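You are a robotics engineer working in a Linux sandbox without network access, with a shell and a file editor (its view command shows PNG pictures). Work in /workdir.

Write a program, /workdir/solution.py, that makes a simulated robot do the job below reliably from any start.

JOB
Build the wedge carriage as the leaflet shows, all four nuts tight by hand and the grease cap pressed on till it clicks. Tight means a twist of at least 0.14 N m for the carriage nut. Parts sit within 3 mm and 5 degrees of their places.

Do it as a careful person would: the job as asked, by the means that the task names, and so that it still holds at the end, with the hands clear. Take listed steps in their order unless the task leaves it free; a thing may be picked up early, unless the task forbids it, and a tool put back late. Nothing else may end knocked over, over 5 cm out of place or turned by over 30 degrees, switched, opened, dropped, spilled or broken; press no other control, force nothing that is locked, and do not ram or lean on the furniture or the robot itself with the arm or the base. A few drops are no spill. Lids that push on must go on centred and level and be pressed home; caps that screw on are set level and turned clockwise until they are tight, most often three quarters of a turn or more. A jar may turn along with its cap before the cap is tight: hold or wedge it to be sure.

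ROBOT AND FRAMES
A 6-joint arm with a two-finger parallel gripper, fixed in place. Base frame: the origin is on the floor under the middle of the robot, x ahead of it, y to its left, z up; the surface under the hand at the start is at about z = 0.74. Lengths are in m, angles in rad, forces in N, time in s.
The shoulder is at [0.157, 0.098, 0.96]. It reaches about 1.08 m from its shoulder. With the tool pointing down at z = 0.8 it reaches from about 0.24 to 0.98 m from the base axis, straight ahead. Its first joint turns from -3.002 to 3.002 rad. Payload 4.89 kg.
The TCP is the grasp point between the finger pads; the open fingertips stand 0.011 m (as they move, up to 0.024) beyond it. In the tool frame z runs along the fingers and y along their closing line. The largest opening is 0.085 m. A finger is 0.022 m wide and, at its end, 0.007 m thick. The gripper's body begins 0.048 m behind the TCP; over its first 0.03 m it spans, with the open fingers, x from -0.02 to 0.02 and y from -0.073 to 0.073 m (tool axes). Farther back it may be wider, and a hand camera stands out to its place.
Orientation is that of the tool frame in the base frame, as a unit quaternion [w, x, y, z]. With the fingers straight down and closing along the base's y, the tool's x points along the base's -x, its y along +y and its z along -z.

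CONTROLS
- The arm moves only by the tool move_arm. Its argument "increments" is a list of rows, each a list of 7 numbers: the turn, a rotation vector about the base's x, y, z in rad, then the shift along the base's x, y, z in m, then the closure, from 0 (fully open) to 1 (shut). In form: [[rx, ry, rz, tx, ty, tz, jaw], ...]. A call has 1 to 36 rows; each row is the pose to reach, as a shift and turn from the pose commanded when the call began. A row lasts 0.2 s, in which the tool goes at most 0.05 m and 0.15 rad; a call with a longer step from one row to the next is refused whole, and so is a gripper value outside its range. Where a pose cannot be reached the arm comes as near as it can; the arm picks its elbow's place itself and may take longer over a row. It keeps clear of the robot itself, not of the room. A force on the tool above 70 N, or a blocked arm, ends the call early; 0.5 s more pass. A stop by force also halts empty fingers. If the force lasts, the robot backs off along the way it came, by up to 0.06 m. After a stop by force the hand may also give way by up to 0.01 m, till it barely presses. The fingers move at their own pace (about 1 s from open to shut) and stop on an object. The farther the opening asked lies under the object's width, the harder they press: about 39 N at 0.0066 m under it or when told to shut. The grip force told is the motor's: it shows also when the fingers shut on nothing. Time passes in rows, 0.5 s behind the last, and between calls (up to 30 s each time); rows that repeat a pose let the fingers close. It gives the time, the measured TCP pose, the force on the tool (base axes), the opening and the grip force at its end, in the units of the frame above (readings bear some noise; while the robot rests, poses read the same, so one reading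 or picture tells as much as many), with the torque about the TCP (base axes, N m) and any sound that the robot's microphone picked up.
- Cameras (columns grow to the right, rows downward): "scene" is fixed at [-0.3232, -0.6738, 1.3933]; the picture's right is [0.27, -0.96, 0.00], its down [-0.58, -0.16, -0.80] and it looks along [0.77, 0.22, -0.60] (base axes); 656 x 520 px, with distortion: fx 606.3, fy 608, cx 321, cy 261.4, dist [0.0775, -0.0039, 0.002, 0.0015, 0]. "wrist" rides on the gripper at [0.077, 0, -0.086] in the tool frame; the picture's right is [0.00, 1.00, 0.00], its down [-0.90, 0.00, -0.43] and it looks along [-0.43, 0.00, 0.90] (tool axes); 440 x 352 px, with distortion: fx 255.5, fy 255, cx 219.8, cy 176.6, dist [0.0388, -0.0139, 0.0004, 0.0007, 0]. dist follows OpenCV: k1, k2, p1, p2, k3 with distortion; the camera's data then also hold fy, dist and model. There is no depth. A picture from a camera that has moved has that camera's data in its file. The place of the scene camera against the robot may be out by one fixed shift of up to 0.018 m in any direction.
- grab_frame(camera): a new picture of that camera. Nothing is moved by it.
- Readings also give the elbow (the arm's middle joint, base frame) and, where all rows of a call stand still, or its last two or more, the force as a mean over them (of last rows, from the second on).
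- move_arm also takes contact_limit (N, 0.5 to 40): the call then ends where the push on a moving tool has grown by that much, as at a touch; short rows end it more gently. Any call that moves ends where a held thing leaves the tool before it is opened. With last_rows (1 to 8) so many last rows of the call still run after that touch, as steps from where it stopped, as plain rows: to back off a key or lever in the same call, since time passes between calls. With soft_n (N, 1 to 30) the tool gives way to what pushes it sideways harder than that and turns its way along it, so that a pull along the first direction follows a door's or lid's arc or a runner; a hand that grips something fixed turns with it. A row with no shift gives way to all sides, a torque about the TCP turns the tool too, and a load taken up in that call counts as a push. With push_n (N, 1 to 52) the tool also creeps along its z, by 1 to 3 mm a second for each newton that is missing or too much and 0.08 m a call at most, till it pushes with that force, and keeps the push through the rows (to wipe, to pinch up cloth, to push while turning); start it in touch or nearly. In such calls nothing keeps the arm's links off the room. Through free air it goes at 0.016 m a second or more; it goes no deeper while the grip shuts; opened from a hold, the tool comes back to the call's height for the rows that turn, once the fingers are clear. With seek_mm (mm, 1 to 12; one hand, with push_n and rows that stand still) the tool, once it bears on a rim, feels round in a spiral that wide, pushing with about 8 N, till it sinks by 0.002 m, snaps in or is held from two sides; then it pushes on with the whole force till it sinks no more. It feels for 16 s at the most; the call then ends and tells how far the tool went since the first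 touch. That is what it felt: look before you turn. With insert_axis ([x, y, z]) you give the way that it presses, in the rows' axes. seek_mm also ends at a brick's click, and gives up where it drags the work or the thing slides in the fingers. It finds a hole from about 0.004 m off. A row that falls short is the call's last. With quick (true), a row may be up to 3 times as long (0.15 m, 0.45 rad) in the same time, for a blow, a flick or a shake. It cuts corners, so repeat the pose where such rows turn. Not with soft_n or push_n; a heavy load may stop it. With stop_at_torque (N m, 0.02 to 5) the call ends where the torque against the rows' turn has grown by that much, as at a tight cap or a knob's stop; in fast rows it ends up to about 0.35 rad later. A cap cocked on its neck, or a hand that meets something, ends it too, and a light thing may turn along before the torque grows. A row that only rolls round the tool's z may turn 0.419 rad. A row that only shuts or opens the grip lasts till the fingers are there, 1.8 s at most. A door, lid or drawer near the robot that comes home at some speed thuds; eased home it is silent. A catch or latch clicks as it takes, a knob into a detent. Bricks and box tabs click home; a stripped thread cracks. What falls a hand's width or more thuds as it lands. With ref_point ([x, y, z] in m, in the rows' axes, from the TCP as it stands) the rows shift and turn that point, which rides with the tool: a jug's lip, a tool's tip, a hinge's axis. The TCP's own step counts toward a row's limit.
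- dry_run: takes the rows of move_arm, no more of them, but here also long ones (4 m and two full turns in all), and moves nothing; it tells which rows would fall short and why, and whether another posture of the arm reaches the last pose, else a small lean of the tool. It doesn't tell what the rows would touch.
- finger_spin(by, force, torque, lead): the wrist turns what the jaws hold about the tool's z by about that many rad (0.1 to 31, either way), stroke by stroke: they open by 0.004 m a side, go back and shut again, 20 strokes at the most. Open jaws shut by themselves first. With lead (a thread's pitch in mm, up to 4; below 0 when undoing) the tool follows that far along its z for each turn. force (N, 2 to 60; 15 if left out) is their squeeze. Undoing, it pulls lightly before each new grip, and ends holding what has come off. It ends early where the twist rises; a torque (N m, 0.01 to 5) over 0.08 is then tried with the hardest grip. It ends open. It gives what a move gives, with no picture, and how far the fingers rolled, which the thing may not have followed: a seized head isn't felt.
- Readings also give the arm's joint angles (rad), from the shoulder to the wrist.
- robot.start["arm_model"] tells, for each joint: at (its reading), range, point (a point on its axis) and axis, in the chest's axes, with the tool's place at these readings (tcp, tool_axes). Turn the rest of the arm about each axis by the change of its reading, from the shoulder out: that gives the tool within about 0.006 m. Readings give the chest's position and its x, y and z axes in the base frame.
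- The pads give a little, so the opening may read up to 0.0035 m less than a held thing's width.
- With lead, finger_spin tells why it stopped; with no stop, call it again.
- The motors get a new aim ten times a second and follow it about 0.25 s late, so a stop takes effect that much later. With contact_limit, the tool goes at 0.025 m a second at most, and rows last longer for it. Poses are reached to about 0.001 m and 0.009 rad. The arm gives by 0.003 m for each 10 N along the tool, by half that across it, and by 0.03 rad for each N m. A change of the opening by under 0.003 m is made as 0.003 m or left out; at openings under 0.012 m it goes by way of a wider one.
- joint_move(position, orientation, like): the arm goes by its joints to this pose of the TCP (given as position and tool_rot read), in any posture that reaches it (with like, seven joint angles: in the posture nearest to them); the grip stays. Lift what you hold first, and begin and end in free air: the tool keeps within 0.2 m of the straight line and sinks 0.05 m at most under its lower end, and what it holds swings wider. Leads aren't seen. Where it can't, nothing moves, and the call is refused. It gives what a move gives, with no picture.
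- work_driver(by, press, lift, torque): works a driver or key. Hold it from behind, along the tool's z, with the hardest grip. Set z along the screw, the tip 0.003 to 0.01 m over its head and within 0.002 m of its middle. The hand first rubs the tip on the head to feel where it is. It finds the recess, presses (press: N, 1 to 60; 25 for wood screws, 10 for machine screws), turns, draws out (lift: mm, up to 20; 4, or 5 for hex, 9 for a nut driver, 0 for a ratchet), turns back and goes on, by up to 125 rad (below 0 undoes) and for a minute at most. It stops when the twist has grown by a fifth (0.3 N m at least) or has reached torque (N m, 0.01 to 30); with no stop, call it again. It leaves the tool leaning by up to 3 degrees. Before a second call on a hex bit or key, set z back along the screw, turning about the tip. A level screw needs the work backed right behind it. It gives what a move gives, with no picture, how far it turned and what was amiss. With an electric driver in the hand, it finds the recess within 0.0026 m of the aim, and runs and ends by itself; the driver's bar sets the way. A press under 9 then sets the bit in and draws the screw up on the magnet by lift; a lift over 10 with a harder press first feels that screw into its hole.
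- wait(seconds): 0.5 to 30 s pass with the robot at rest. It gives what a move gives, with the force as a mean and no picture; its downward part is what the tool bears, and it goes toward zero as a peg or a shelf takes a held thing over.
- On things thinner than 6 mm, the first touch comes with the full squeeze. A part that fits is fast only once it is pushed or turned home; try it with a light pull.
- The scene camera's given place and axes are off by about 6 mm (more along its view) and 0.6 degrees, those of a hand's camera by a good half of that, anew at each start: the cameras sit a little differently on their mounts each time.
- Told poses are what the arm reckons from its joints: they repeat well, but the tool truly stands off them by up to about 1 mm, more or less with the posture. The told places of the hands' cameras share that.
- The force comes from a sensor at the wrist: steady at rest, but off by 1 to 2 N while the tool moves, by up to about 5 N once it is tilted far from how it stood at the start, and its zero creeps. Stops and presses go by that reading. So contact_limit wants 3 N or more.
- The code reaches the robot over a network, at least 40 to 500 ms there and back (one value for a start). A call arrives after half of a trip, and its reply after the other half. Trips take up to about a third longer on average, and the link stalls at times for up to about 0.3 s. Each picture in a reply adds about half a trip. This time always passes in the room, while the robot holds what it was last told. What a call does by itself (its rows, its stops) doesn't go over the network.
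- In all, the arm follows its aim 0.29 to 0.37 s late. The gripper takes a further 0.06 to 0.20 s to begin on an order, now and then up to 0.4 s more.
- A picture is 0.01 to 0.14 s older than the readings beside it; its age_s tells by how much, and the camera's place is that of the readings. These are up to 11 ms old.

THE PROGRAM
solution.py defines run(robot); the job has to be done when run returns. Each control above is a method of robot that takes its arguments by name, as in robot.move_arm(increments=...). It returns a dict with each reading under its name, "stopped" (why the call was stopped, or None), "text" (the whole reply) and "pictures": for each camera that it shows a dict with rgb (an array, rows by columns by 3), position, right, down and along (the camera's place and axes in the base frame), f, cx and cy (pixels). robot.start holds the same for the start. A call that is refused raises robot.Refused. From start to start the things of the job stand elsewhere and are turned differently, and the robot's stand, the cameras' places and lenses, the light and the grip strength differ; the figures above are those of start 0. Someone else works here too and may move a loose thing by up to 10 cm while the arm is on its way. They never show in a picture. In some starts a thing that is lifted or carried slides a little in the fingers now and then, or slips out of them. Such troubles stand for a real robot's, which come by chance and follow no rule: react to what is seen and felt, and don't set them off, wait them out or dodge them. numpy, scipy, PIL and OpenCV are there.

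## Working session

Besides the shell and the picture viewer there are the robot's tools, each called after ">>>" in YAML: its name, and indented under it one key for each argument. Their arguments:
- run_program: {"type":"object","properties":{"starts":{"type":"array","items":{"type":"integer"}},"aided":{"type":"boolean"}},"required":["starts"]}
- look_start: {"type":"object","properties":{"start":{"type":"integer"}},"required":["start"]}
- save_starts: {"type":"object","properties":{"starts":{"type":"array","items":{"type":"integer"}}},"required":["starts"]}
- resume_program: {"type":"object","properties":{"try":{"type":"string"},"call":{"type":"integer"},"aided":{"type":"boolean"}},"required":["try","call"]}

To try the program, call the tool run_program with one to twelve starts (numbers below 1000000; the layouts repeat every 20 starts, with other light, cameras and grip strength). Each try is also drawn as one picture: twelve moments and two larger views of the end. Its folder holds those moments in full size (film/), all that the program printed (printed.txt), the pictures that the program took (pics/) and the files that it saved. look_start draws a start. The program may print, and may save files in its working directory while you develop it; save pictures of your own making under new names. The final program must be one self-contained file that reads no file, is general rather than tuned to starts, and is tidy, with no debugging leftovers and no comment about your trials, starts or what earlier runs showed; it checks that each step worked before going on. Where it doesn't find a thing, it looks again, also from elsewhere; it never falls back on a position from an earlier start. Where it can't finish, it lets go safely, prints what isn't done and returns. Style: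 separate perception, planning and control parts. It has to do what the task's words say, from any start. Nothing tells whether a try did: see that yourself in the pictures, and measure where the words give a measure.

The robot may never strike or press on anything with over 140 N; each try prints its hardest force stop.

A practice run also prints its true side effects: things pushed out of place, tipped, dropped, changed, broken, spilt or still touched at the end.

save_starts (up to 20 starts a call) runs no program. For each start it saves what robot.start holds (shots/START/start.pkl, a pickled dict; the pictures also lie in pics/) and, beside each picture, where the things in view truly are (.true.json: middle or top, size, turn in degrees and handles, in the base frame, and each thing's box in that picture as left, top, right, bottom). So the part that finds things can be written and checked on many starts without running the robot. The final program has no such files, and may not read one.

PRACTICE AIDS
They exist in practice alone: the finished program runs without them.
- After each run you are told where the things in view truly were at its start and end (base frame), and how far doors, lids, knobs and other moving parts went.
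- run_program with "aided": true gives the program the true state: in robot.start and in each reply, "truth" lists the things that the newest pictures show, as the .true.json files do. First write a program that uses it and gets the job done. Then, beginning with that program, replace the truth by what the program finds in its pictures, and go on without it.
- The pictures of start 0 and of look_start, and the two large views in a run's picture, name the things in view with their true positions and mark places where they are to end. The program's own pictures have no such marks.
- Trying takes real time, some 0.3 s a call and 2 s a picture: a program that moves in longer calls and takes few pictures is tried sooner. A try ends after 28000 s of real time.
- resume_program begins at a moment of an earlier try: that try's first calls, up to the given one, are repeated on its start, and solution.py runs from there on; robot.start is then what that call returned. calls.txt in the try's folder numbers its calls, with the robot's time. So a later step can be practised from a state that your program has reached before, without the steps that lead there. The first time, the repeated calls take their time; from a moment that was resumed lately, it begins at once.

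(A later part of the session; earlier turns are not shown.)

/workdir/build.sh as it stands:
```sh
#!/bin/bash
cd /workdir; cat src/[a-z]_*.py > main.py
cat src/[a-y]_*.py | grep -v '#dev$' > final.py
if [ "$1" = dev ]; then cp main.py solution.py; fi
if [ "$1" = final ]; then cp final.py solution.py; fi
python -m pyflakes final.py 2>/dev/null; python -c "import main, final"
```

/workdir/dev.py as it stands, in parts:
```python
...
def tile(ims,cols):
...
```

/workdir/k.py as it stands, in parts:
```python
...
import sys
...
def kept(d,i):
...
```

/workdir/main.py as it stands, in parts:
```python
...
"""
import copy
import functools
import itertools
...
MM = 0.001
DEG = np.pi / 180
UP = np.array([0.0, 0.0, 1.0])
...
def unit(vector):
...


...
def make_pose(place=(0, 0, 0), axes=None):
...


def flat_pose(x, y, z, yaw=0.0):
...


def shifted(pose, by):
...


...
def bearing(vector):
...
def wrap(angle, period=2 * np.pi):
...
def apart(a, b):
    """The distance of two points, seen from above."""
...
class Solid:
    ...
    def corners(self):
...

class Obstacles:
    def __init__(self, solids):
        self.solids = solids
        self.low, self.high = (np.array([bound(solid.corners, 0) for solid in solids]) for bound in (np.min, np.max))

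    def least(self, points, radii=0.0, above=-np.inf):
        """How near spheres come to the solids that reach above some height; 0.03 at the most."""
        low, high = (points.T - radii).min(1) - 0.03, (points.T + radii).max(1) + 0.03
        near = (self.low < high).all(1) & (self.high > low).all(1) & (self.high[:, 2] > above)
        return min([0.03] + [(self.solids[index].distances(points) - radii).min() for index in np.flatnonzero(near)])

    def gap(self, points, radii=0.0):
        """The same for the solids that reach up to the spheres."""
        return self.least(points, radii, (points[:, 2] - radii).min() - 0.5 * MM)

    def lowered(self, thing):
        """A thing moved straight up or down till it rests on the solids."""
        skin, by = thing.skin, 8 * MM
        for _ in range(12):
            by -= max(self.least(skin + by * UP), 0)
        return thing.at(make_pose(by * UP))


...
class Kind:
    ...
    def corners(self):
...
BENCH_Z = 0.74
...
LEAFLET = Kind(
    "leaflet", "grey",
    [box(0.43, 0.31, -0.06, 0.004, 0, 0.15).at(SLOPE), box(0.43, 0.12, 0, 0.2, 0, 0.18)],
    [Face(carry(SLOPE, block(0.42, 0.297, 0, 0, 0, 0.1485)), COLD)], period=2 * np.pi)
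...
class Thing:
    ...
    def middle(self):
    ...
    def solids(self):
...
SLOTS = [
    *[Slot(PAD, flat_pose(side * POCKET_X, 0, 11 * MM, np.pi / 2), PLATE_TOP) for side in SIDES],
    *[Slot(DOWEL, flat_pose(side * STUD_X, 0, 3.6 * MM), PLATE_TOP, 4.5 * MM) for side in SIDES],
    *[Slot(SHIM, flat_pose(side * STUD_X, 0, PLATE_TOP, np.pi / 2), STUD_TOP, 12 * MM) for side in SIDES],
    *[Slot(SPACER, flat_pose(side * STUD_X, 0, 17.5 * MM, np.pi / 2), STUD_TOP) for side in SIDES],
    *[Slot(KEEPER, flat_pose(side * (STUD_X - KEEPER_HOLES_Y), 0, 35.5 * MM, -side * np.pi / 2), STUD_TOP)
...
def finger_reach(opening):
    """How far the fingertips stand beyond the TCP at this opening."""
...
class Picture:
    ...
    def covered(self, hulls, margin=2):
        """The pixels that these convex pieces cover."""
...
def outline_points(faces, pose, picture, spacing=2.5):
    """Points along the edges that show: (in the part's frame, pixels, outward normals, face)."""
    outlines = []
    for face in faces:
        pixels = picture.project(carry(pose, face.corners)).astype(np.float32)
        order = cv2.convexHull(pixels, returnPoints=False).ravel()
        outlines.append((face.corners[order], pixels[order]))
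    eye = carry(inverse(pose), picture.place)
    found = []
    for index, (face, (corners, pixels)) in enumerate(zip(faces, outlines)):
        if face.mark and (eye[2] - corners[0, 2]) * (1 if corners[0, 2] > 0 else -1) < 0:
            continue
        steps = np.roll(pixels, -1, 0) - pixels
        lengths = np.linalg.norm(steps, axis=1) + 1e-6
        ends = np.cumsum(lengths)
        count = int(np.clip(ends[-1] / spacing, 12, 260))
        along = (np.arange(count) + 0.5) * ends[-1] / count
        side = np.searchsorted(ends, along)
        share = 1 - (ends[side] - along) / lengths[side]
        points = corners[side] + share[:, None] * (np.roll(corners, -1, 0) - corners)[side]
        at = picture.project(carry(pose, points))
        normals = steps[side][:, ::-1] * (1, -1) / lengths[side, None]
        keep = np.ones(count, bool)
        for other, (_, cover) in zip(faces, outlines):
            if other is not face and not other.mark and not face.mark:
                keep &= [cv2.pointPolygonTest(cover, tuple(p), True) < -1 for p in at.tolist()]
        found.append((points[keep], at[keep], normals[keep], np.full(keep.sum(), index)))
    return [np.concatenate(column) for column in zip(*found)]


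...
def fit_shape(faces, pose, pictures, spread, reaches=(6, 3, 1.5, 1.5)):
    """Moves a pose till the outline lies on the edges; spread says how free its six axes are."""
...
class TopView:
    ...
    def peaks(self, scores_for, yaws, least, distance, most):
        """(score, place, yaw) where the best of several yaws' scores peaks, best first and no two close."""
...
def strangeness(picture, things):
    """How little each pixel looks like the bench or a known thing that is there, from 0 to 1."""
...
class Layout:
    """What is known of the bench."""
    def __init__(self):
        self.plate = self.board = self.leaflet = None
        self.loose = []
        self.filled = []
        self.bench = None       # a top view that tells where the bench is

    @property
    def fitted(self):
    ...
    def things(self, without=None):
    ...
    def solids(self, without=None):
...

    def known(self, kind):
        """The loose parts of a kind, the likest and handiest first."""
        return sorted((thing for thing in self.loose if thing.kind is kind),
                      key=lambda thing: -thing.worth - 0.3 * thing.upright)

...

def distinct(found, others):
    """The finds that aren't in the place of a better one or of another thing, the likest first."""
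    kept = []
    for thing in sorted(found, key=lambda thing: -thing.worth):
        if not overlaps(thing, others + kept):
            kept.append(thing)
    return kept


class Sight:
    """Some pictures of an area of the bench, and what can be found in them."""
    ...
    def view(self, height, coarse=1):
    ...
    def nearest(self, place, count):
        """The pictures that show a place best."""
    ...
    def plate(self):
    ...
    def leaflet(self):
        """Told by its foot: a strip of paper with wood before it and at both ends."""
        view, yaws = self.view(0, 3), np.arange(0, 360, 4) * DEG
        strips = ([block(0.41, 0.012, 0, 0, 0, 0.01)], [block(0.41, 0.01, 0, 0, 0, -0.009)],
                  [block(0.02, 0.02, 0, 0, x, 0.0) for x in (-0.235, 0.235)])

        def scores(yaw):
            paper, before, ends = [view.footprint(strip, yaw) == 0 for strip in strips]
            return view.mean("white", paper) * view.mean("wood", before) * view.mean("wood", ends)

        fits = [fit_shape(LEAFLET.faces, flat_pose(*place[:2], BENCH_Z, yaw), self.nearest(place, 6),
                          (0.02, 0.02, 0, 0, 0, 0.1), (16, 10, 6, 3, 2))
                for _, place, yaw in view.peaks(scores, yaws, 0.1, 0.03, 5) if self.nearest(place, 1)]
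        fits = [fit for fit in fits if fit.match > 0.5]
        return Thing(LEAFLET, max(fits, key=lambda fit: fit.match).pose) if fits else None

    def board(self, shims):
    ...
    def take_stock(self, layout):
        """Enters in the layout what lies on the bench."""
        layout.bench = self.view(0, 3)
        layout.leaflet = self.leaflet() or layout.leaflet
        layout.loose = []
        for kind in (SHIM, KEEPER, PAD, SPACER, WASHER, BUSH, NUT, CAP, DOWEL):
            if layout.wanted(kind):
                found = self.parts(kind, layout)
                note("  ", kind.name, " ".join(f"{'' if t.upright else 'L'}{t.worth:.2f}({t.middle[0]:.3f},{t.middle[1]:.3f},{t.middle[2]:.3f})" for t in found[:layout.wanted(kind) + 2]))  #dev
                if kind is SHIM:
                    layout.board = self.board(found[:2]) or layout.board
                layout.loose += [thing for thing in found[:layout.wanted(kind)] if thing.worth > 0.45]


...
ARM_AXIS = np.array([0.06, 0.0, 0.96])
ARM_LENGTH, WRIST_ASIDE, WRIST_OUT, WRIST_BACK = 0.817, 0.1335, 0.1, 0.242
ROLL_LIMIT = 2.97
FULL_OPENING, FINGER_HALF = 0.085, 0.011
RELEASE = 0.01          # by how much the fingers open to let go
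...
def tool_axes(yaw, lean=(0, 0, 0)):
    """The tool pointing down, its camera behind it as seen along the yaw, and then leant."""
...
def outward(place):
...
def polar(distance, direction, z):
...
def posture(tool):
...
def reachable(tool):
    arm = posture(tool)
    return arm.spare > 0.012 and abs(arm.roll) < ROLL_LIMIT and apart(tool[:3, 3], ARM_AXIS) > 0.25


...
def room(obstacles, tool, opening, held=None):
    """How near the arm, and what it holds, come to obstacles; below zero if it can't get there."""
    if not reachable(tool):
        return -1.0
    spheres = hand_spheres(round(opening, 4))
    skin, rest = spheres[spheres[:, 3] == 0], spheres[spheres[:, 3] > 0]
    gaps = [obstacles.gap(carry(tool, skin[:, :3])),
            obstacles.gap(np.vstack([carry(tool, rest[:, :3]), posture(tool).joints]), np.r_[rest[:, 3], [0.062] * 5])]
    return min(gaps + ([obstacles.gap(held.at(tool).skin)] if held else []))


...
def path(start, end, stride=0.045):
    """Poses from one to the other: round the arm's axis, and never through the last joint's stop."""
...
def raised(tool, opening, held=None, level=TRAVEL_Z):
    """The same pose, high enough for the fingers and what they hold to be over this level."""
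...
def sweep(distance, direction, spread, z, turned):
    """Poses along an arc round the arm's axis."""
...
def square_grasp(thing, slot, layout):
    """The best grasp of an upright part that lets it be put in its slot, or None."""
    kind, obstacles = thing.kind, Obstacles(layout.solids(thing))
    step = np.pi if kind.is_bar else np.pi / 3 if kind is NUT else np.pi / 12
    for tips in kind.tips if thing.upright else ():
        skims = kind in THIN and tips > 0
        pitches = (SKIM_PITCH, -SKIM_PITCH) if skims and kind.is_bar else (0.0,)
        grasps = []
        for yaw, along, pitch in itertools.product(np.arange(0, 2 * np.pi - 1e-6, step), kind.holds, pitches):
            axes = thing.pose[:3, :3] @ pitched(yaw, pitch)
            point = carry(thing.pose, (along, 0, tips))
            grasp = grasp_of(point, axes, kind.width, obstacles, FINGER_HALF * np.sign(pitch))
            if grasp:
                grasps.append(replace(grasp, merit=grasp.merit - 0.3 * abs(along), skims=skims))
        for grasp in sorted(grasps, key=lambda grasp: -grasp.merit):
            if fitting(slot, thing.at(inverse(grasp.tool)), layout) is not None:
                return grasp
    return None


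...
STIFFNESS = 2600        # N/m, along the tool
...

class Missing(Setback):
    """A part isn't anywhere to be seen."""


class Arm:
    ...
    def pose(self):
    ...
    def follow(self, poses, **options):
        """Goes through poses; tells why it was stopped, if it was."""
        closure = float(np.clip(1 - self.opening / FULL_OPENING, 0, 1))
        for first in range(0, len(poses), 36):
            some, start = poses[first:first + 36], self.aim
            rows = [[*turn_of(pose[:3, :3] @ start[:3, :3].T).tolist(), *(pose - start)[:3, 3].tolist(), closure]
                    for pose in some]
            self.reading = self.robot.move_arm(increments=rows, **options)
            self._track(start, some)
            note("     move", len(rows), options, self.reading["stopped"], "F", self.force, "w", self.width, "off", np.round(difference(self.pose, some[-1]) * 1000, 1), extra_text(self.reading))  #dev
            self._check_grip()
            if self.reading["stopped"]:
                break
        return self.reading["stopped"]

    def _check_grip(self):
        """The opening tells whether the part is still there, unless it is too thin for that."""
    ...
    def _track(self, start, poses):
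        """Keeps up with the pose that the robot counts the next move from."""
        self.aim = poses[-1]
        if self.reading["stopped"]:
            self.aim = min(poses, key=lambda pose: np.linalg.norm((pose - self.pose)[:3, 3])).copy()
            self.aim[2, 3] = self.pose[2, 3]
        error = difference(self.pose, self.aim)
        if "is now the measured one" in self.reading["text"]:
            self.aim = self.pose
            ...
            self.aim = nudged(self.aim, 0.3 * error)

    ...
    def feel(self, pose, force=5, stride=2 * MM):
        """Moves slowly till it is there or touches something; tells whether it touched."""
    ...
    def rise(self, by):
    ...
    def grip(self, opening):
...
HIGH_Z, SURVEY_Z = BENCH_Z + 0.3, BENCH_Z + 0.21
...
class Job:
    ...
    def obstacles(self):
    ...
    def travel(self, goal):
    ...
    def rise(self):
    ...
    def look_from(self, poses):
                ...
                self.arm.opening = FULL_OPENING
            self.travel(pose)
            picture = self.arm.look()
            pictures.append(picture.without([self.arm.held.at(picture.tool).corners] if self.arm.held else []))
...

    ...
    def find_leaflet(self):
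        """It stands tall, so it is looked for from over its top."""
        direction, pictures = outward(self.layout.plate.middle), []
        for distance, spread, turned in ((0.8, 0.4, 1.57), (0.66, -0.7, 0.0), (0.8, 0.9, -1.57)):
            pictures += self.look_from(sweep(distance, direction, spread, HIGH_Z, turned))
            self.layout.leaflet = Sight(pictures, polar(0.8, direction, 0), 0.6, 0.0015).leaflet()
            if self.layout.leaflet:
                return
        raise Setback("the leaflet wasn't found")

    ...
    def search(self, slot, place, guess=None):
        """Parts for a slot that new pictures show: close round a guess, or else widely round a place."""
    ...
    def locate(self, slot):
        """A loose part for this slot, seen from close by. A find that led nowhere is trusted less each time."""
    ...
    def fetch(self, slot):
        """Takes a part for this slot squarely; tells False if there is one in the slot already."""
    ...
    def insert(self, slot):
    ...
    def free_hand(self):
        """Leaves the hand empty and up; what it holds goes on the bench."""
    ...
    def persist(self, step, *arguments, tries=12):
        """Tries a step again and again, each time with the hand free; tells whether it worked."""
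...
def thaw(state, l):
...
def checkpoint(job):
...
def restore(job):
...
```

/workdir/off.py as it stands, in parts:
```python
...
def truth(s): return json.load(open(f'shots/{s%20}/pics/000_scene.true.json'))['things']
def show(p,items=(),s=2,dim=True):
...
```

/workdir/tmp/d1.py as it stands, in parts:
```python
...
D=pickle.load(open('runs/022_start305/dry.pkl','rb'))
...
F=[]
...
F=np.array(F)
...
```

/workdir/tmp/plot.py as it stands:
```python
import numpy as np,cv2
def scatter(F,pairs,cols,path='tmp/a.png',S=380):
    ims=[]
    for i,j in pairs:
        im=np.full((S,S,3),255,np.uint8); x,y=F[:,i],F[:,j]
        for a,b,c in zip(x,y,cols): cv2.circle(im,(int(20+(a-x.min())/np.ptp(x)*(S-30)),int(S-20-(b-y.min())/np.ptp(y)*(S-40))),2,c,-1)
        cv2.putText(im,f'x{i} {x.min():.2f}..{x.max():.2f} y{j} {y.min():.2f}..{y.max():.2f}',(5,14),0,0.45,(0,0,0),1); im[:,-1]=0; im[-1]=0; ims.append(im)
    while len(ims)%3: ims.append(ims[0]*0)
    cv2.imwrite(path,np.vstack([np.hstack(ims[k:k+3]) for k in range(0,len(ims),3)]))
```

View /workdir/tmp/a.png

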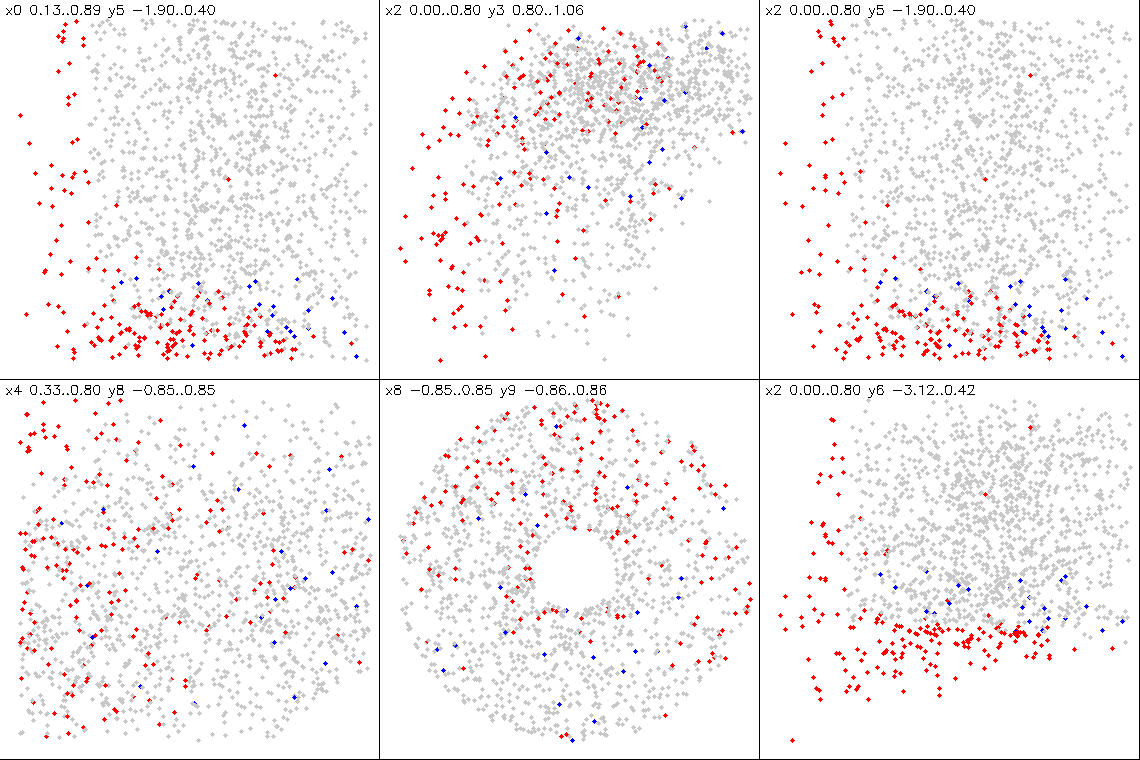

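```bash
cd /workdir; sed -i '/^from plot/,$d' tmp/d1.py; cat >> tmp/d1.py <<'E'
for lo in np.arange(0.28,0.9,0.08):
    m=(F[:,0]>lo)&(F[:,0]<lo+0.08)
    print(round(lo,2),'ok min swing',np.sort(F[m&ok,6])[:3],'bad max swing',np.sort(F[m&body,6])[::-1][:4])
m=F[:,6]>-1.8
print('ok',np.sort(F[m&ok,0])[:8],'bad',np.sort(F[m&body,0])[::-1][:12])
for i in np.flatnonzero(m&body&(F[:,0]>0.27)): print(np.round(F[i],2),D[i][2]['text'][:60])
for s in range(20):
    T=truth(s); 
    sw=[(round(posture(make_pose(np.r_[t['centre'][:2],0.76],tool_axes(0))).swing,2),t['name']) for t in T]
    print(s,min(sw),end='; ')
E
python tmp/d1.py
```

```text
0.28 ok min swing [-1.8752 -1.8433 -1.8309] bad max swing [-1.1462 -1.1841 -1.191  -1.5587]
0.36 ok min swing [-1.8929 -1.881  -1.8803] bad max swing [-1.9314 -1.9387 -1.9421 -1.9604]
0.44 ok min swing [-1.9197 -1.8951 -1.8904] bad max swing [-1.6664 -1.8533 -1.9241 -1.9435]
0.52 ok min swing [-1.9863 -1.9127 -1.889 ] bad max swing [-0.5637 -1.8257 -1.9528 -1.9577]
0.6 ok min swing [-1.9801 -1.9092 -1.8982] bad max swing [-1.9132 -1.9441 -1.9839 -2.003 ]
0.68 ok min swing [-1.991  -1.9545 -1.9527] bad max swing [ 0.1314 -1.9495 -2.0196 -2.0383]
0.76 ok min swing [-2.0603 -2.0276 -1.9138] bad max swing [-2.1853]
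0.84 ok min swing [-2.1114 -1.9186 -1.8762] bad max swing [-2.167]
ok [0.2786 0.2805 0.2809 0.2817 0.2832 0.2855 0.2869 0.2894] bad [0.6893 0.587  0.4821 0.3472 0.3431 0.299  0.282  0.2818 0.274  0.2711 0.2697 0.258 ]
[ 0.35  0.28  0.24  0.84  0.43 -1.29 -1.19 -1.09  0.44 -0.73] would fall short: row 6 (row 6: the arm would meet the robot
[ 0.3   0.24  0.2   0.86  0.49 -1.22 -1.77 -0.18  0.6   0.51] would fall short: row 8 (row 8: the arm would meet the robot
[ 0.34  0.28  0.25  0.84  0.52 -0.85 -1.15 -1.69  0.75  0.07] would fall short: row 6 (row 6: the arm would meet the robot
[ 0.27  0.2   0.15  0.93  0.42  0.27 -0.34  0.32  0.45  0.44] would fall short: row 6, 7 (row 6: the arm would meet the ro
[ 0.48  0.41  0.38  1.03  0.33 -1.62 -1.67  1.95 -0.54 -0.49] would fall short: row 11 (row 11: the arm would meet the rob
[ 0.28  0.2   0.15  0.9   0.42 -0.7  -1.56  0.59  0.11  0.77] would fall short: row 9, 10 (row 9: the arm would meet the r
[ 0.28  0.24  0.2   0.8   0.47 -0.97 -1.18 -1.54  0.85 -0.14] would fall short: row 5, 6 (row 5: the arm would meet the ro
[ 0.27  0.23  0.19  0.82  0.45 -0.63 -0.81 -2.07  0.83 -0.21] would fall short: row 8 (row 8: the arm would meet the robot
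[ 0.59  0.49  0.47  0.92  0.57 -0.68 -0.56  0.89 -0.04 -0.83] would fall short: row 7, 8 (row 7: the arm would meet the ro
[ 0.69  0.59  0.58  0.91  0.66  0.03  0.13  0.77 -0.06 -0.84] would fall short: row 6, 7, 8 (row 6: the arm would meet the
0 (np.float64(-1.62), 'dowel pin'); 1 (np.float64(-1.74), 'dowel pin'); 2 (np.float64(-1.64), 'thick washer'); 3 (np.float64(-1.72), 'flanged bush'); 4 (np.float64(-1.59), 'thick washer'); 5 (np.float64(-1.83), 'flanged bush'); 6 (np.float64(-1.63), 'dowel pin'); 7 (np.float64(-1.77), 'flanged bush'); 8 (np.float64(-1.6), 'dowel pin'); 9 (np.float64(-1.67), 'dowel pin'); 10 (np.float64(-1.44), 'thick washer'); 11 (np.float64(-1.63), 'dowel pin'); 12 (np.float64(-1.79), 'dowel pin'); 13 (np.float64(-1.36), 'thick washer'); 14 (np.float64(-1.15), 'dowel pin'); 15 (np.float64(-1.53), 'thick washer'); 16 (np.float64(-1.65), 'dowel pin'); 17 (np.float64(-1.75), 'thick washer'); 18 (np.float64(-1.7), 'thick washer'); 19 (np.float64(-1.68), 'thick washer'); 
```

```bash
cd /workdir; sed -n '1404,1412p' runs/021_start305/notes.txt | cut -c1-330; grep -n "farther" runs/021_start305/notes.txt | head -2 | cut -c1-250; n=$(grep -n "farther" runs/021_start305/notes.txt | head -1 | cut -d: -f1); sed -n "$((n-7)),$((n-1))p" runs/021_start305/notes.txt | cut -c1-400
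```

```text
[2822s p366]      move 5 {} None F [ 0.7  0.5 -2.1] w 0.0173 off [ 0.   0.1 -0.1  0.3  4.5  6.4] 
[2823s p366]      move 1 {} None F [ 0.9  0.9 -1.8] w 0.0173 off [ 0.   0.2 -0.4  0.2  3.1  4.4] 
[2826s p366]      move 11 {} None F [ 1.5  1.1 -1.9] w 0.0173 off [   0.1   -0.    -0.1 -143.4  200.8    0.5] ["out of reach, approached as far as the arm can: row 8 (row 8: the arm would meet the robot's body; short by 0.0 m and 0.122 rad)"]
[2828s p366]      move 3 {} None F [ 1.4  1.  -2. ] w 0.0473 off [0.  0.1 0.  0.  0.  0. ] ['heard: thud, thud']
[2828s p366] DROP nut 0.96@36(0.1471,-0.4299,0.8208)
[2828s p366] SETBACK the nut has slipped out of the fingers
[2829s p366]      move 1 {} None F [ 1.6  1.6 -2.7] w 0.0473 off [-0.3  0.   0.   0.6 -0.2 -1. ] ['heard: thud, thud']
[2833s p366]      move 15 {} None F [ 0.7  0.6 -1.8] w 0.0852 off [-0.2 -0.3  0.4  0.3  4.   2.6] 
[2837s p367]      move 13 {} None F [ 0.7  0.3 -2. ] w 0.0852 off [-0.2 -0.5  0.4 -0.3  2.8 -2.9] 
1639:[3520s p446] SETBACK row 1 steps farther than a row can; nothing moved
1645:[3526s p446] SETBACK row 1 steps farther than a row can; nothing moved
[3513s p446]      move 1 {} None F [-2.5  0.8 -0.9] w 0.0353 off [-0.1  0.   0.  -4.   0.6 -1.9] 
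[3513s p446]   closed 0.0353 of 0.036
[3515s p446]      move 5 {} None F [-2.6  0.6 -3.6] w 0.0353 off [ 0.  -0.2  0.1 -4.   0.6 -1.9] 
[3516s p446]      move 14 {} None F [-2.2  1.3 -3.3] w 0.0353 off [    3.8    10.9     0.8 -1213.8   139.6   -34.3] ["out of reach, approached as far as the arm can: row 4 (row 4: the arm would meet the robot's body; short by 0.002 m and 0.175 rad)"]
[3517s p446]      move 10 {} None F [-2.   1.3 -3.1] w 0.0353 off [    3.7    10.9     0.7 -1213.8   139.6   -34.3] ["out of reach, approached as far as the arm can: row 1 (row 1: the arm would meet the robot's body; short by 0.001 m and 0.122 rad)"]
[3518s p446]      move 14 {'contact_limit': 5} None F [-2.3  1.  -3.3] w 0.0353 off [    3.7    10.9    64.4 -1213.8   139.6   -34.3] ["out of reach, approached as far as the arm can: row 1 (row 1: the arm would meet the robot's body; short by 0.004 m and 0.087 rad)"]
[3520s p446]      move 36 {'contact_limit': 5} None F [-2.1  1.2 -3.1] w 0.0353 off [    3.4    10.1    70.5 -1120.7   127.2   -30.9] ["out of reach, approached as far as the arm can: row 2 (row 2: the arm would meet the robot's body; short by 0.004 m and 0.07 rad)"]
```

```bash
cd /workdir; cp -r src src_v2; python - <<'E'
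import re
def sub(f,a,b,n=1):
    s=open(f).read(); assert s.count(a)>=1,(f,a); 
    if n==1: assert s.count(a)==1,(f,a,s.count(a))
    open(f,'w').write(s.replace(a,b))
A,B,C,D,E_,F,Z=['src/'+n+'.py' for n in 'a_parts b_see c_find d_plan e_arm f_job z_dev'.split()]
# leaflet
sub(C,'''        fits = [fit_shape(LEAFLET.faces, flat_pose(*place[:2], BENCH_Z, yaw), self.nearest(place, 6),
                          (0.02, 0.02, 0, 0, 0, 0.1), (16, 10, 6, 3, 2))
                for _, place, yaw in view.peaks(scores, yaws, 0.1, 0.03, 5) if self.nearest(place, 1)]
        fits = [fit for fit in fits if fit.match > 0.5]
        return Thing(LEAFLET, max(fits, key=lambda fit: fit.match).pose) if fits else None
''','''        found = []
        for score, place, yaw in view.peaks(scores, yaws, 0.1, 0.03, 5):
            if self.nearest(place, 1):
                fit = fit_shape(LEAFLET.faces, flat_pose(*place[:2], BENCH_Z, yaw), self.nearest(place, 6),
                                (0.02, 0.02, 0, 0, 0, 0.1), (16, 10, 6, 3, 2))
                found.append(Thing(LEAFLET, fit.pose, (score + fit.match) / 2))
        return likest(found)
''')
sub(C,'''def distinct(found, others):''','''def likest(things):
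    return max(filter(None, things), key=lambda thing: thing.worth, default=None)


def distinct(found, others):''')
sub(C,"layout.leaflet = self.leaflet() or layout.leaflet","layout.leaflet = likest([self.leaflet(), layout.leaflet])")
sub(F,'''        direction, pictures = outward(self.layout.plate.middle), []
        for distance, spread, turned in ((0.8, 0.4, 1.57), (0.66, -0.7, 0.0), (0.8, 0.9, -1.57)):
            pictures += self.look_from(sweep(distance, direction, spread, HIGH_Z, turned))
            self.layout.leaflet = Sight(pictures, polar(0.8, direction, 0), 0.6, 0.0015).leaflet()
            if self.layout.leaflet:
                return
''','''        layout, pictures = self.layout, []
        direction = outward(layout.plate.middle)
        for distance, spread, turned, least in ((0.8, 0.4, 1.57, 0.5), (0.66, -0.7, 0.0, 0.4), (0.8, 0.9, -1.57, 0.25)):
            pictures += self.look_from(filter(reachable, sweep(distance, direction, spread, HIGH_Z, turned)))
            layout.leaflet = likest([Sight(pictures, polar(0.8, direction, 0), 0.6, 0.0015).leaflet(), layout.leaflet])
            if layout.leaflet and layout.leaflet.worth > least:
                return
''')
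# reach limits
sub(D,"ROLL_LIMIT = 2.97\n","ROLL_LIMIT, SWING_LIMIT = 2.97, -1.89\n")
sub(D,'''    arm = posture(tool)
    return arm.spare > 0.012 and abs(arm.roll) < ROLL_LIMIT and apart(tool[:3, 3], ARM_AXIS) > 0.25
''','''    """Whether the arm is long enough, its joints turn far enough and it keeps off its own body."""
    arm = posture(tool)
    wrist, _, forearm = arm.joints[:3]
    folded = min(apart(wrist, ARM_AXIS) - 0.6 * max(ARM_AXIS[2] - forearm[2], 0), apart(tool[:3, 3], ARM_AXIS)) < 0.29
    return arm.spare > 0.012 and abs(arm.roll) < ROLL_LIMIT and arm.swing > SWING_LIMIT and not folded
''')
# shunning
sub(A,'''class Obstacles:
    def __init__(self, solids):
        self.solids = solids
''','''class Obstacles:
    """Solids to keep clear of, and poses of the tool that have been tried in vain."""

    def __init__(self, solids, shunned=()):
        self.solids, self.shunned = solids, shunned
''')
sub(A,'''    def lowered(self, thing):''','''    def shuns(self, tool):
        return any(np.linalg.norm((tool - other)[:3, 3]) < 6 * MM and abs((tool * other)[:3, 1:3].sum(0)).min() > 0.97
                   for other in self.shunned)

    def lowered(self, thing):''')
sub(D,"    if not reachable(tool):\n        return -1.0","    if not reachable(tool) or obstacles.shuns(tool):\n        return -1.0")
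sub(C,'''        self.bench = None       # a top view that tells where the bench is
''','''        self.bench = None       # a top view that tells where the bench is
        self.shunned = []       # the tool's poses that have been used for the slot in work
''')
sub(C,'''    def known(self, kind):''','''    def round_about(self, thing):
        """What is in the way when a thing is handled."""
        return Obstacles(self.solids(thing), self.shunned)

    def known(self, kind):''')
sub(D,"Obstacles(layout.solids(thing))","layout.round_about(thing)",0)
# arm: short rows
sub(E_,'''class Missing(Setback):''','''class Short(Setback):
    """The arm can't get to a pose."""


class Missing(Setback):''')
sub(E_,'''            self._check_grip()
            if self''','''            self._check_grip()
            if "out of reach" in self.reading["text"]:
                raise Short("the arm can't get there")
            if self''')
sub(E_,'''        if "is now the measured one" in self.reading["text"]:''','''        if any(words in self.reading["text"] for words in ("is now the measured one", "out of reach")):''')
sub(F,'''            self.travel(pose)
            picture''','''            with contextlib.suppress(Short):
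                self.travel(pose)
            picture''')
sub(A,"import copy\n","import contextlib\nimport copy\n")
E
grep -h "out of reach" runs/019*/notes.txt runs/02[01]*/notes.txt | sed -E 's/.*off/off/' | grep -v body | cut -c1-220 | head
```

```text
(no output)
```

```bash
cd /workdir; cat > x5.py <<'E'


def run(robot):
    job = Job(robot)
    restore(job)
    arm, layout = job.arm, job.layout
    if not layout.bench:
        job.persist(job.prepare, tries=3)
    checkpoint(job)
    for n in (4, 10, 14, 19, 0, 6, 8, 18, 2):
        slot = SLOTS[n]
        kind = slot.kind
        try:
            job.fetch(slot)
            job.free_hand()
            thing = job.locate(slot)
            for k, force in enumerate((4, 10, 20, 10)):
                way = thing.pose[:3, 1 if k < 3 else 0] * (1, -1, 1, 1)[k]
                way = unit(way * (1, 1, 0))
                top = np.r_[thing.middle[:2], thing.corners[:, 2].max() + finger_reach(0)]
                yaws = [bearing(thing.pose[:, 0]) + j * np.pi for j in (0, 1)]
                tool = min((make_pose(top, tool_axes(y)) for y in yaws), key=lambda t: abs(posture(t).roll))
                arm.opening = 0.0
                job.travel(raised(tool, 0))
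                arm.grip(0.0)
                arm.feel(shifted(tool, 5 * MM * UP), 5, 5 * MM)
                arm.feel(shifted(tool, -3 * MM * UP), 3, MM)
                arm.follow([arm.aim] * 2)
                arm.follow([shifted(arm.aim, -UP * (force - arm.force[2]) / STIFFNESS)] * 3)
                f0 = arm.force
                arm.follow([shifted(arm.aim, 0.003 * j * way) for j in range(1, 8)])
                f1 = arm.force
                job.rise()
                before = thing
                layout.loose.remove(thing)
                found = job.search(slot, thing.middle + 0.01 * way, Thing(kind, shifted(thing.pose, 0.021 * way)))
                if not found:
                    print(kind.name, "lost")
                    break
                thing = found[0]
                layout.loose.append(thing)
                print(kind.name, force, "F", np.round(f0, 1), np.round(f1, 1), "moved", round((thing.middle - before.middle) @ way * 1000, 1),
                      "turn", round(wrap(bearing(thing.pose[:, 0]) - bearing(before.pose[:, 0]), np.pi) / DEG), "tilt", round(thing.tilt / DEG))
        except Setback as e:
            print(kind.name, e)
        job.tried = []
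E
./build.sh; cat main.py x5.py > solution.py
```

```text
(no output)
```

>>> run_program:
  starts: [317]

```text
start 317: the program ran to its end; ended at 1660 s after 848 calls; force stops 0; side effects: none; picture: runs/023_start317/film.png
truly, at the start (base frame, m): carriage plate middle [0.416, -0.472, 0.769], turned -131.0 degrees; wear pad middle [0.621, -0.244, 0.746], turned -39.0 degrees; dowel pin middle [0.347, -0.346, 0.754], turned -177.0 degrees; brass shim middle [0.214, -0.66, 0.763], turned -45.0 degrees; spacer bar middle [0.472, -0.241, 0.749], turned -152.0 degrees; keeper bar middle [0.696, -0.349, 0.745], turned 61.0 degrees; thick washer middle [0.197, -0.524, 0.764], turned -135.0 degrees; thick washer middle [0.158, -0.564, 0.764], turned -135.0 degrees; wear pad middle [0.702, -0.099, 0.746], turned 55.0 degrees; dowel pin middle [0.249, -0.757, 0.754], turned 146.0 degrees; brass shim middle [0.252, -0.698, 0.763], turned -45.0 degrees; spacer bar middle [0.522, -0.169, 0.749], turned -137.0 degrees; keeper bar middle [0.562, -0.04, 0.745], turned 144.0 degrees; thick washer middle [0.118, -0.603, 0.764], turned -135.0 degrees; thick washer middle [0.078, -0.643, 0.764], turned -135.0 degrees; flanged bush middle [0.117, -0.687, 0.765], turned 152.0 degrees
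truly, at the end (base frame, m): carriage plate middle [0.416, -0.472, 0.769], turned -131.0 degrees; wear pad middle [0.776, -0.257, 0.746], turned -110.0 degrees; brass shim middle [0.214, -0.66, 0.763], turned -45.0 degrees; spacer bar middle [0.763, 0.042, 0.749], turned -88.0 degrees; keeper bar middle [0.696, -0.349, 0.745], turned 61.0 degrees; wear pad middle [0.702, -0.099, 0.746], turned 55.0 degrees; dowel pin middle [0.311, -0.767, 0.745], turned 0.0 degrees; brass shim middle [0.068, -0.793, 0.741], turned 2.0 degrees; spacer bar middle [0.522, -0.169, 0.749], turned -137.0 degrees; keeper bar middle [0.887, -0.07, 0.745], turned 74.0 degrees; thick washer middle [0.118, -0.603, 0.764], turned -135.0 degrees; thick washer middle [0.078, -0.643, 0.764], turned -135.0 degrees; flanged bush middle [-0.002, -0.792, 0.751], turned 146.0 degrees; carriage nut middle [0.116, -0.404, 0.745], turned 95.0 degrees; carriage nut middle [0.117, -0.551, 0.759], turned 60.0 degrees; carriage nut middle [-0.004, -0.582, 0.748], turned 55.0 degrees
0 F [0.3 1.2 6.9] [-1.   1.5  8.1] moved 19.5 turn 0 tilt 0
brass shim 20 F [ 0.7  4.3 13.7] [ 4.9 -1.3 13.1] moved 20.0 turn 0 tilt 0
brass shim 10 F [0.1 1.6 6.9] [-0.3 -1.2  6.4] moved 20.4 turn 0 tilt 0
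washer 4 F [ 0.2 -0.5  0.5] [0.3 0.3 0.7] moved -0.1 turn 0 tilt 0
washer 10 F [0.7 1.9 9.1] [ 0.   3.2 11.4] moved 20.3 turn 0 tilt 0
washer 20 F [ 0.8  4.5 20.2] [ 1.6 -5.8 18.2] moved 21.2 turn 0 tilt 0
washer 10 F [ 0.4  2.1 12.3] [-2.8 -0.4 11.8] moved 19.9 turn 0 tilt 0
nut 4 F [ 1.  -0.1  4.2] [ 1.3 -0.6  4.7] moved 16.0 turn -1 tilt 0
nut 10 F [ 0.9  1.3 10.4] [0.8 3.2 9.2] moved 18.5 turn 0 tilt 0
nut 20 F [ 1.9  3.8 21. ] [ 2.1 -6.7 17.8] moved 17.6 turn 0 tilt 0
nut 10 F [ 1.1  1.6 12. ] [-3.1 -0.7 10.8] moved 20.1 turn 0 tilt 0
grease cap 4 F [1.5 0.  3.3] [ 1.2 -1.7  4. ] moved 21.3 turn 0 tilt 0
grease cap 10 F [1.6 2.  7.6] [1.  1.9 5.8] moved 21.3 turn 0 tilt 0
grease cap 20 F [ 2.1  4.2 14.4] [ 1.3 -5.7 13. ] moved 21.4 turn 0 tilt 0
grease cap 10 F [1.2 1.9 7.3] [-2.  -0.2  6.8] moved 20.7 turn 0 tilt 0
wear pad 4 F [0.6 0.3 3.3] [1.4 1.4 3. ] moved 20.1 turn -1 tilt 0
wear pad 10 F [-0.6  1.   7. ] [-0.5 -2.1  6.5] moved 20.0 turn 0 tilt 0
wear pad 20 F [-3.  2. 15.] [ 3.5  4.  13.4] moved 21.3 turn 0 tilt 0
wear pad 10 F [-1.1  0.4  5.1] [ 1.7 -1.   5.6] moved 20.6 turn 0 tilt 0
spacer bar 4 F [0.2 0.7 3.1] [-0.7  0.4  3.9] moved 2.6 turn -1 tilt 0
spacer bar 10 F [-1.5 -0.2  7.8] [0.  3.9 6.9] moved 18.8 turn 0 tilt 0
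spacer bar 20 F [-3.7  0.6 16.2] [ 1.3 -7.  16.9] moved 19.4 turn 0 tilt 0
spacer bar 10 F [-1.7  0.7  7.9] [-6.1 -0.5 10.6] moved 14.6 turn 0 tilt 0
keeper bar 4 F [-2.3  0.   6.3] [ 0.  -3.2  5.4] moved 14.3 turn -4 tilt 0
keeper bar 10 F [-1.5  0.9  6.5] [-0.2  3.7  6.7] moved 17.4 turn -6 tilt 0
keeper bar 20 F [-1.7  0.1 13.7] [-2.1 -5.1 13.3] moved 19.6 turn 0 tilt 0
keeper bar 10 F [-1.7  0.2  7.7] [-4.4  1.4  8.2] moved 11.4 turn 0 tilt 0
flanged bush 4 F [-0.1  0.5  4.1] [ 0.3 -0.7  4.1] moved 21.6 turn 0 tilt 0
flanged bush 10 F [0.1 1.9 6.7] [0.9 2.9 8.8] moved 20.7 turn 0 tilt 0
flanged bush 20 F [ 1.6  4.3 15.2] [ 1.5 -3.6 12.1] moved 19.7 turn 0 tilt 0
flanged bush 10 F [-0.1 -0.3  6.7] [-1.9 -1.1  6.5] moved 20.4 turn 0 tilt 0
dowel pin 4 F [0.6 0.5 4.6] [0.8 0.  1.4] moved 17.7 turn 90 tilt 90
dowel pin 10 F [-1.2  2.1  6.9] [0.  0.3 1.2] moved 8.8 turn 0 tilt 90
dowel pin 20 F [ 1.6  1.5 13.9] [1.  0.1 1. ] moved -14.1 turn 1 tilt 90
dowel pin 10 F [0.3 1.2 7.2] [0.7 0.9 7.1] moved -0.0 turn 0 tilt 90
```

```bash
cd /workdir; for r in 306 309 301; do echo == $r; grep "spacer" runs/021_start$r/notes.txt | grep -v "^\S* \S*    spacer bar" | sed -E 's/ 0\.[0-3][0-9]@[0-9]+\([^)]*\)//g; s/  +/ /g; s/spacer bar//' | cut -c1-170 | awk '/DROP/{c=0} {c++; if(c<=9)print}' | head -24; done
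```

```text
== 306
[1135s p163] SLOT 6  real 1303 cpu 144
[1148s p166] search  0.08 0.95@0(0.4503,-0.2484,0.7490) TRUE (0.4510,-0.2490,0.7490)@0
[1162s p167] picked  w 0.0259 at [-0.22 -0.06 22.7 ] fit [-0.3 -0.2 -0.7 0. 12.1 4. ] 0.87 247 shift 1.3
[1169s p167] DROP  0.95@42(0.4641,-0.3172,0.8552)
[1169s p167] SETBACK the  has slipped out of the fingers
[1180s p170] search  0.19 0.86@0(0.4477,-0.3059,0.7490) TRUE (0.6380,-0.1710,0.7490)@0 (0.4480,-0.3060,0.7490)@0
[1190s p173] search  0.08 0.91@0(0.4476,-0.3059,0.7490) TRUE (0.4480,-0.3060,0.7490)@0
[1200s p174] picked  w 0.0259 at [-0.29 -0.39 22.2 ] fit [-0.1 -0. -0.6 -0.1 1.6 -0.5] 0.93 248 shift 0.8
[1222s p176] SLOT 7  real 1392 cpu 147
[1235s p179] search  0.08 0.95@0(0.6369,-0.1712,0.7490) TRUE (0.6380,-0.1710,0.7490)@0
[1246s p180] picked  w 0.0259 at [ 0.22 -0.12 22.3 ] fit [-0.6 -0. 0.7 -0.1 -5.8 0.5] 0.89 246 shift 0.8
[1257s p180] DROP  0.95@41(0.4572,-0.5110,0.8624)
[1257s p180] SETBACK the  has slipped out of the fingers
[1270s p183] search  0.19 TRUE (0.4890,-0.4620,0.7770)@78 (0.5060,-0.4110,0.7660)@0 (0.4930,-0.4650,0.7770)@78 (0.4970,-0.4670,0.7770)@78
[1289s p186] search  0.19 TRUE (0.5010,-0.4700,0.7770)@78 (0.5060,-0.4110,0.7660)@0
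[1307s p189] search  0.19 TRUE (0.5010,-0.4700,0.7770)@78 (0.5060,-0.4110,0.7660)@0
[1322s p192] search  0.19 TRUE (0.5010,-0.4700,0.7770)@78 (0.5060,-0.4110,0.7660)@0
[1339s p195] search  0.19 TRUE (0.5010,-0.4700,0.7770)@78 (0.5060,-0.4110,0.7660)@0
[1356s p198] search  0.19 0.74@76(0.5000,-0.4682,0.7773) TRUE (0.5010,-0.4700,0.7770)@78 (0.5060,-0.4110,0.7660)@0
[1374s p201] search  0.08 0.76@78(0.5002,-0.4698,0.7773) TRUE (0.5010,-0.4700,0.7770)@78 (0.5060,-0.4110,0.7660)@0
== 309
[962s p133] SLOT 6  real 1021 cpu 101
[975s p136] search  0.08 0.97@0(0.4811,-0.3614,0.7490) TRUE (0.4810,-0.3610,0.7490)@0
[991s p137] picked  w 0.026 at [ 0.19 0.25 22.7 ] fit [ 0.7 0.1 -1. -0.4 1.3 -1.2] 0.95 229 shift 1.2
[1001s p137] DROP  0.97@55(0.5656,-0.4155,0.8460)
[1001s p137] SETBACK the  has slipped out of the fingers
[1015s p140] search  0.19 0.57@44(0.5241,-0.4172,0.7699) 0.50@83(0.4605,-0.3187,0.7519) 0.43@0(0.6043,-0.4131,0.7489) TRUE (0.6680,-0.3600,0.7490)@0 (0.5240,-0.4170,0.770
[1036s p143] search  0.08 0.49@42(0.5241,-0.4174,0.7700) TRUE (0.5240,-0.4170,0.7700)@24
[1058s p146] search  0.08 TRUE (0.5240,-0.4170,0.7700)@24
[1080s p149] search  0.08 0.42@0(0.6040,-0.4132,0.7487) TRUE (0.6680,-0.3600,0.7490)@0 (0.5240,-0.4170,0.7700)@24
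[1102s p152] search  0.19 TRUE (0.6680,-0.3600,0.7490)@0 (0.5240,-0.4170,0.7700)@24
[1122s p155] search  0.19 TRUE (0.6680,-0.3600,0.7490)@0 (0.5240,-0.4170,0.7700)@24
[1142s p158] search  0.19 0.40@89(0.6314,-0.0930,0.7798) TRUE (0.6680,-0.3600,0.7490)@0 (0.5240,-0.4170,0.7700)@24
== 301
[1052s p135] SLOT 6  real 1142 cpu 81
[1066s p138] search  0.08 0.97@0(0.4714,-0.2963,0.7490) TRUE (0.4710,-0.2970,0.7490)@0 (0.4940,-0.2110,0.7490)@0
[1080s p139] picked  w 0.026 at [ 0.16 -0.22 22. ] fit [ 0. 0.1 0.4 -0.1 3.4 1.2] 0.96 234 shift 0.7
[1089s p139] DROP  0.97@56(0.4069,-0.3549,0.8754)
[1089s p139] SETBACK the  has slipped out of the fingers
[1104s p142] search  0.19 0.75@90(0.4302,-0.2966,0.7513) 0.41@1(0.4161,-0.3713,0.7479) TRUE (0.4300,-0.2970,0.7530)@90 (0.4940,-0.2110,0.7490)@0
[1124s p145] search  0.08 0.85@90(0.4299,-0.2974,0.7524) TRUE (0.4300,-0.2970,0.7530)@90 (0.4940,-0.2110,0.7490)@0
[1124s p145] rearrange  w18 open32 lean0 roll-0 mid[ 0. 0. 24.] -> lean56 roll-55 tilt35 low-2.3 at[ 0.633 -0.347] None
[1173s p148] search  0.08 0.81@89(0.6084,-0.3712,0.7526) TRUE (0.6080,-0.3710,0.7530)@90
[1173s p148] rearrange  w18 open32 lean1 roll-1 mid[ 0. -0. 24.] -> lean56 roll-55 tilt35 low-2.3 at[ 0.633 -0.347] None
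[1224s p151] search  0.08 0.83@89(0.6111,-0.3712,0.7525) TRUE (0.6110,-0.3710,0.7530)@90
[1224s p151] rearrange  w18 open32 lean1 roll-1 mid[ 0. 0. 24.] -> lean56 roll-55 tilt35 low-2.3 at[ 0.633 -0.347] None
```

```bash
cd /workdir; cat > tmp/s1.py <<'E'
import sys; sys.path.insert(0,'/workdir')
from k import *
def scene(d,n):
    """pictures n-3..n-1 and the layout as it was"""
    st=pickle.load(open(f'{d}/kept/{n-1}.state','rb'))
    st['bench']=pickle.load(open(sorted(glob.glob(d+'/state*.pkl'))[0],'rb'))['bench']
    return [kept(d,i) for i in range(n-3,n)],thaw(st,Layout()),st
if __name__=='__main__':
  ims=[]
  for d,n in [(a.split(':')[0],int(a.split(':')[1])) for a in sys.argv[1:]]:
    P,l,st=scene(glob.glob('runs/'+d)[0],n)
    for p in P[:2]:
        ims+= [show(p,[],0.7,False), cv2.resize(cv2.cvtColor(np.uint8(255*strangeness(p,l.things())*p.free),cv2.COLOR_GRAY2BGR),None,fx=0.7,fy=0.7)]
  cv2.imwrite('tmp/a.png',tile(ims,4))
E
python tmp/s1.py 021_start306:186 021_start306:201 021_start309:140 021_start309:143
```

```text
(no output)
```

View /workdir/tmp/a.png

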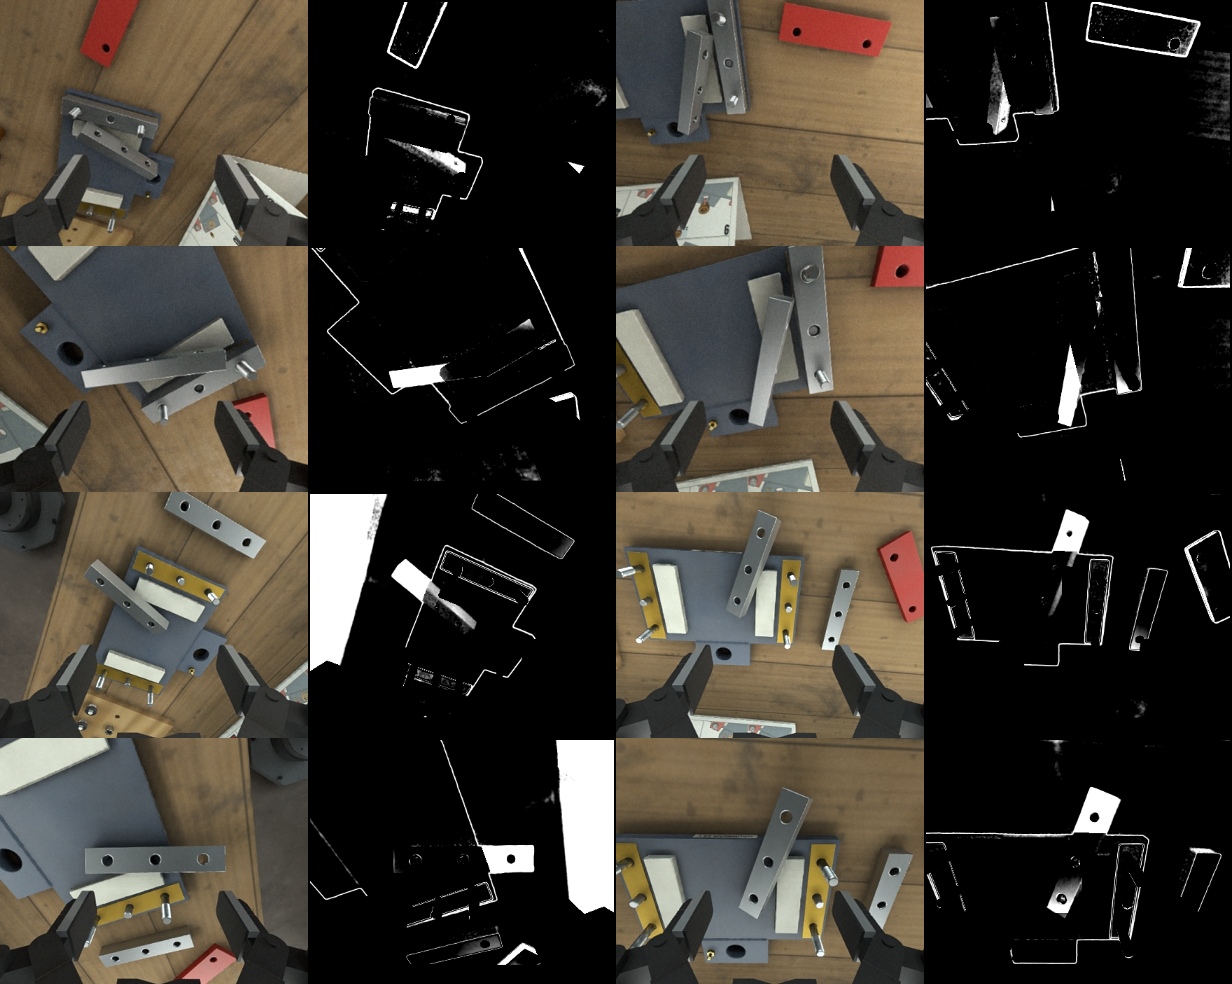

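```bash
cd /workdir; cat > tmp/s2.py <<'E'
from s1 import *
ims=[]
for d,n in [('021_start306',186),('021_start306',201),('021_start309',140),('021_start309',143)]:
    P,l,st=scene('runs/'+d,n)
    for p in P[1:2]:
        own=p.covered([l.plate.solids[0].corners],0)&(p.free>0)
        t=p.tone-np.median(p.tone[own],0)
        ims+=[show(p,[],0.7,False)]+[cv2.resize(cv2.cvtColor(np.uint8(np.clip(128+k*t[...,c],0,255)),cv2.COLOR_GRAY2BGR),None,fx=0.7,fy=0.7) for c,k in ((0,400),(1,600),(2,150))]
cv2.imwrite('tmp/a.png',tile(ims,4))
E
python tmp/s2.py; python -c "import cv2; print(cv2.__version__, cv2.createLineSegmentDetector())"
```

```text
4.12.0 < cv2.LineSegmentDetector 0x7fd29e858c10>
```

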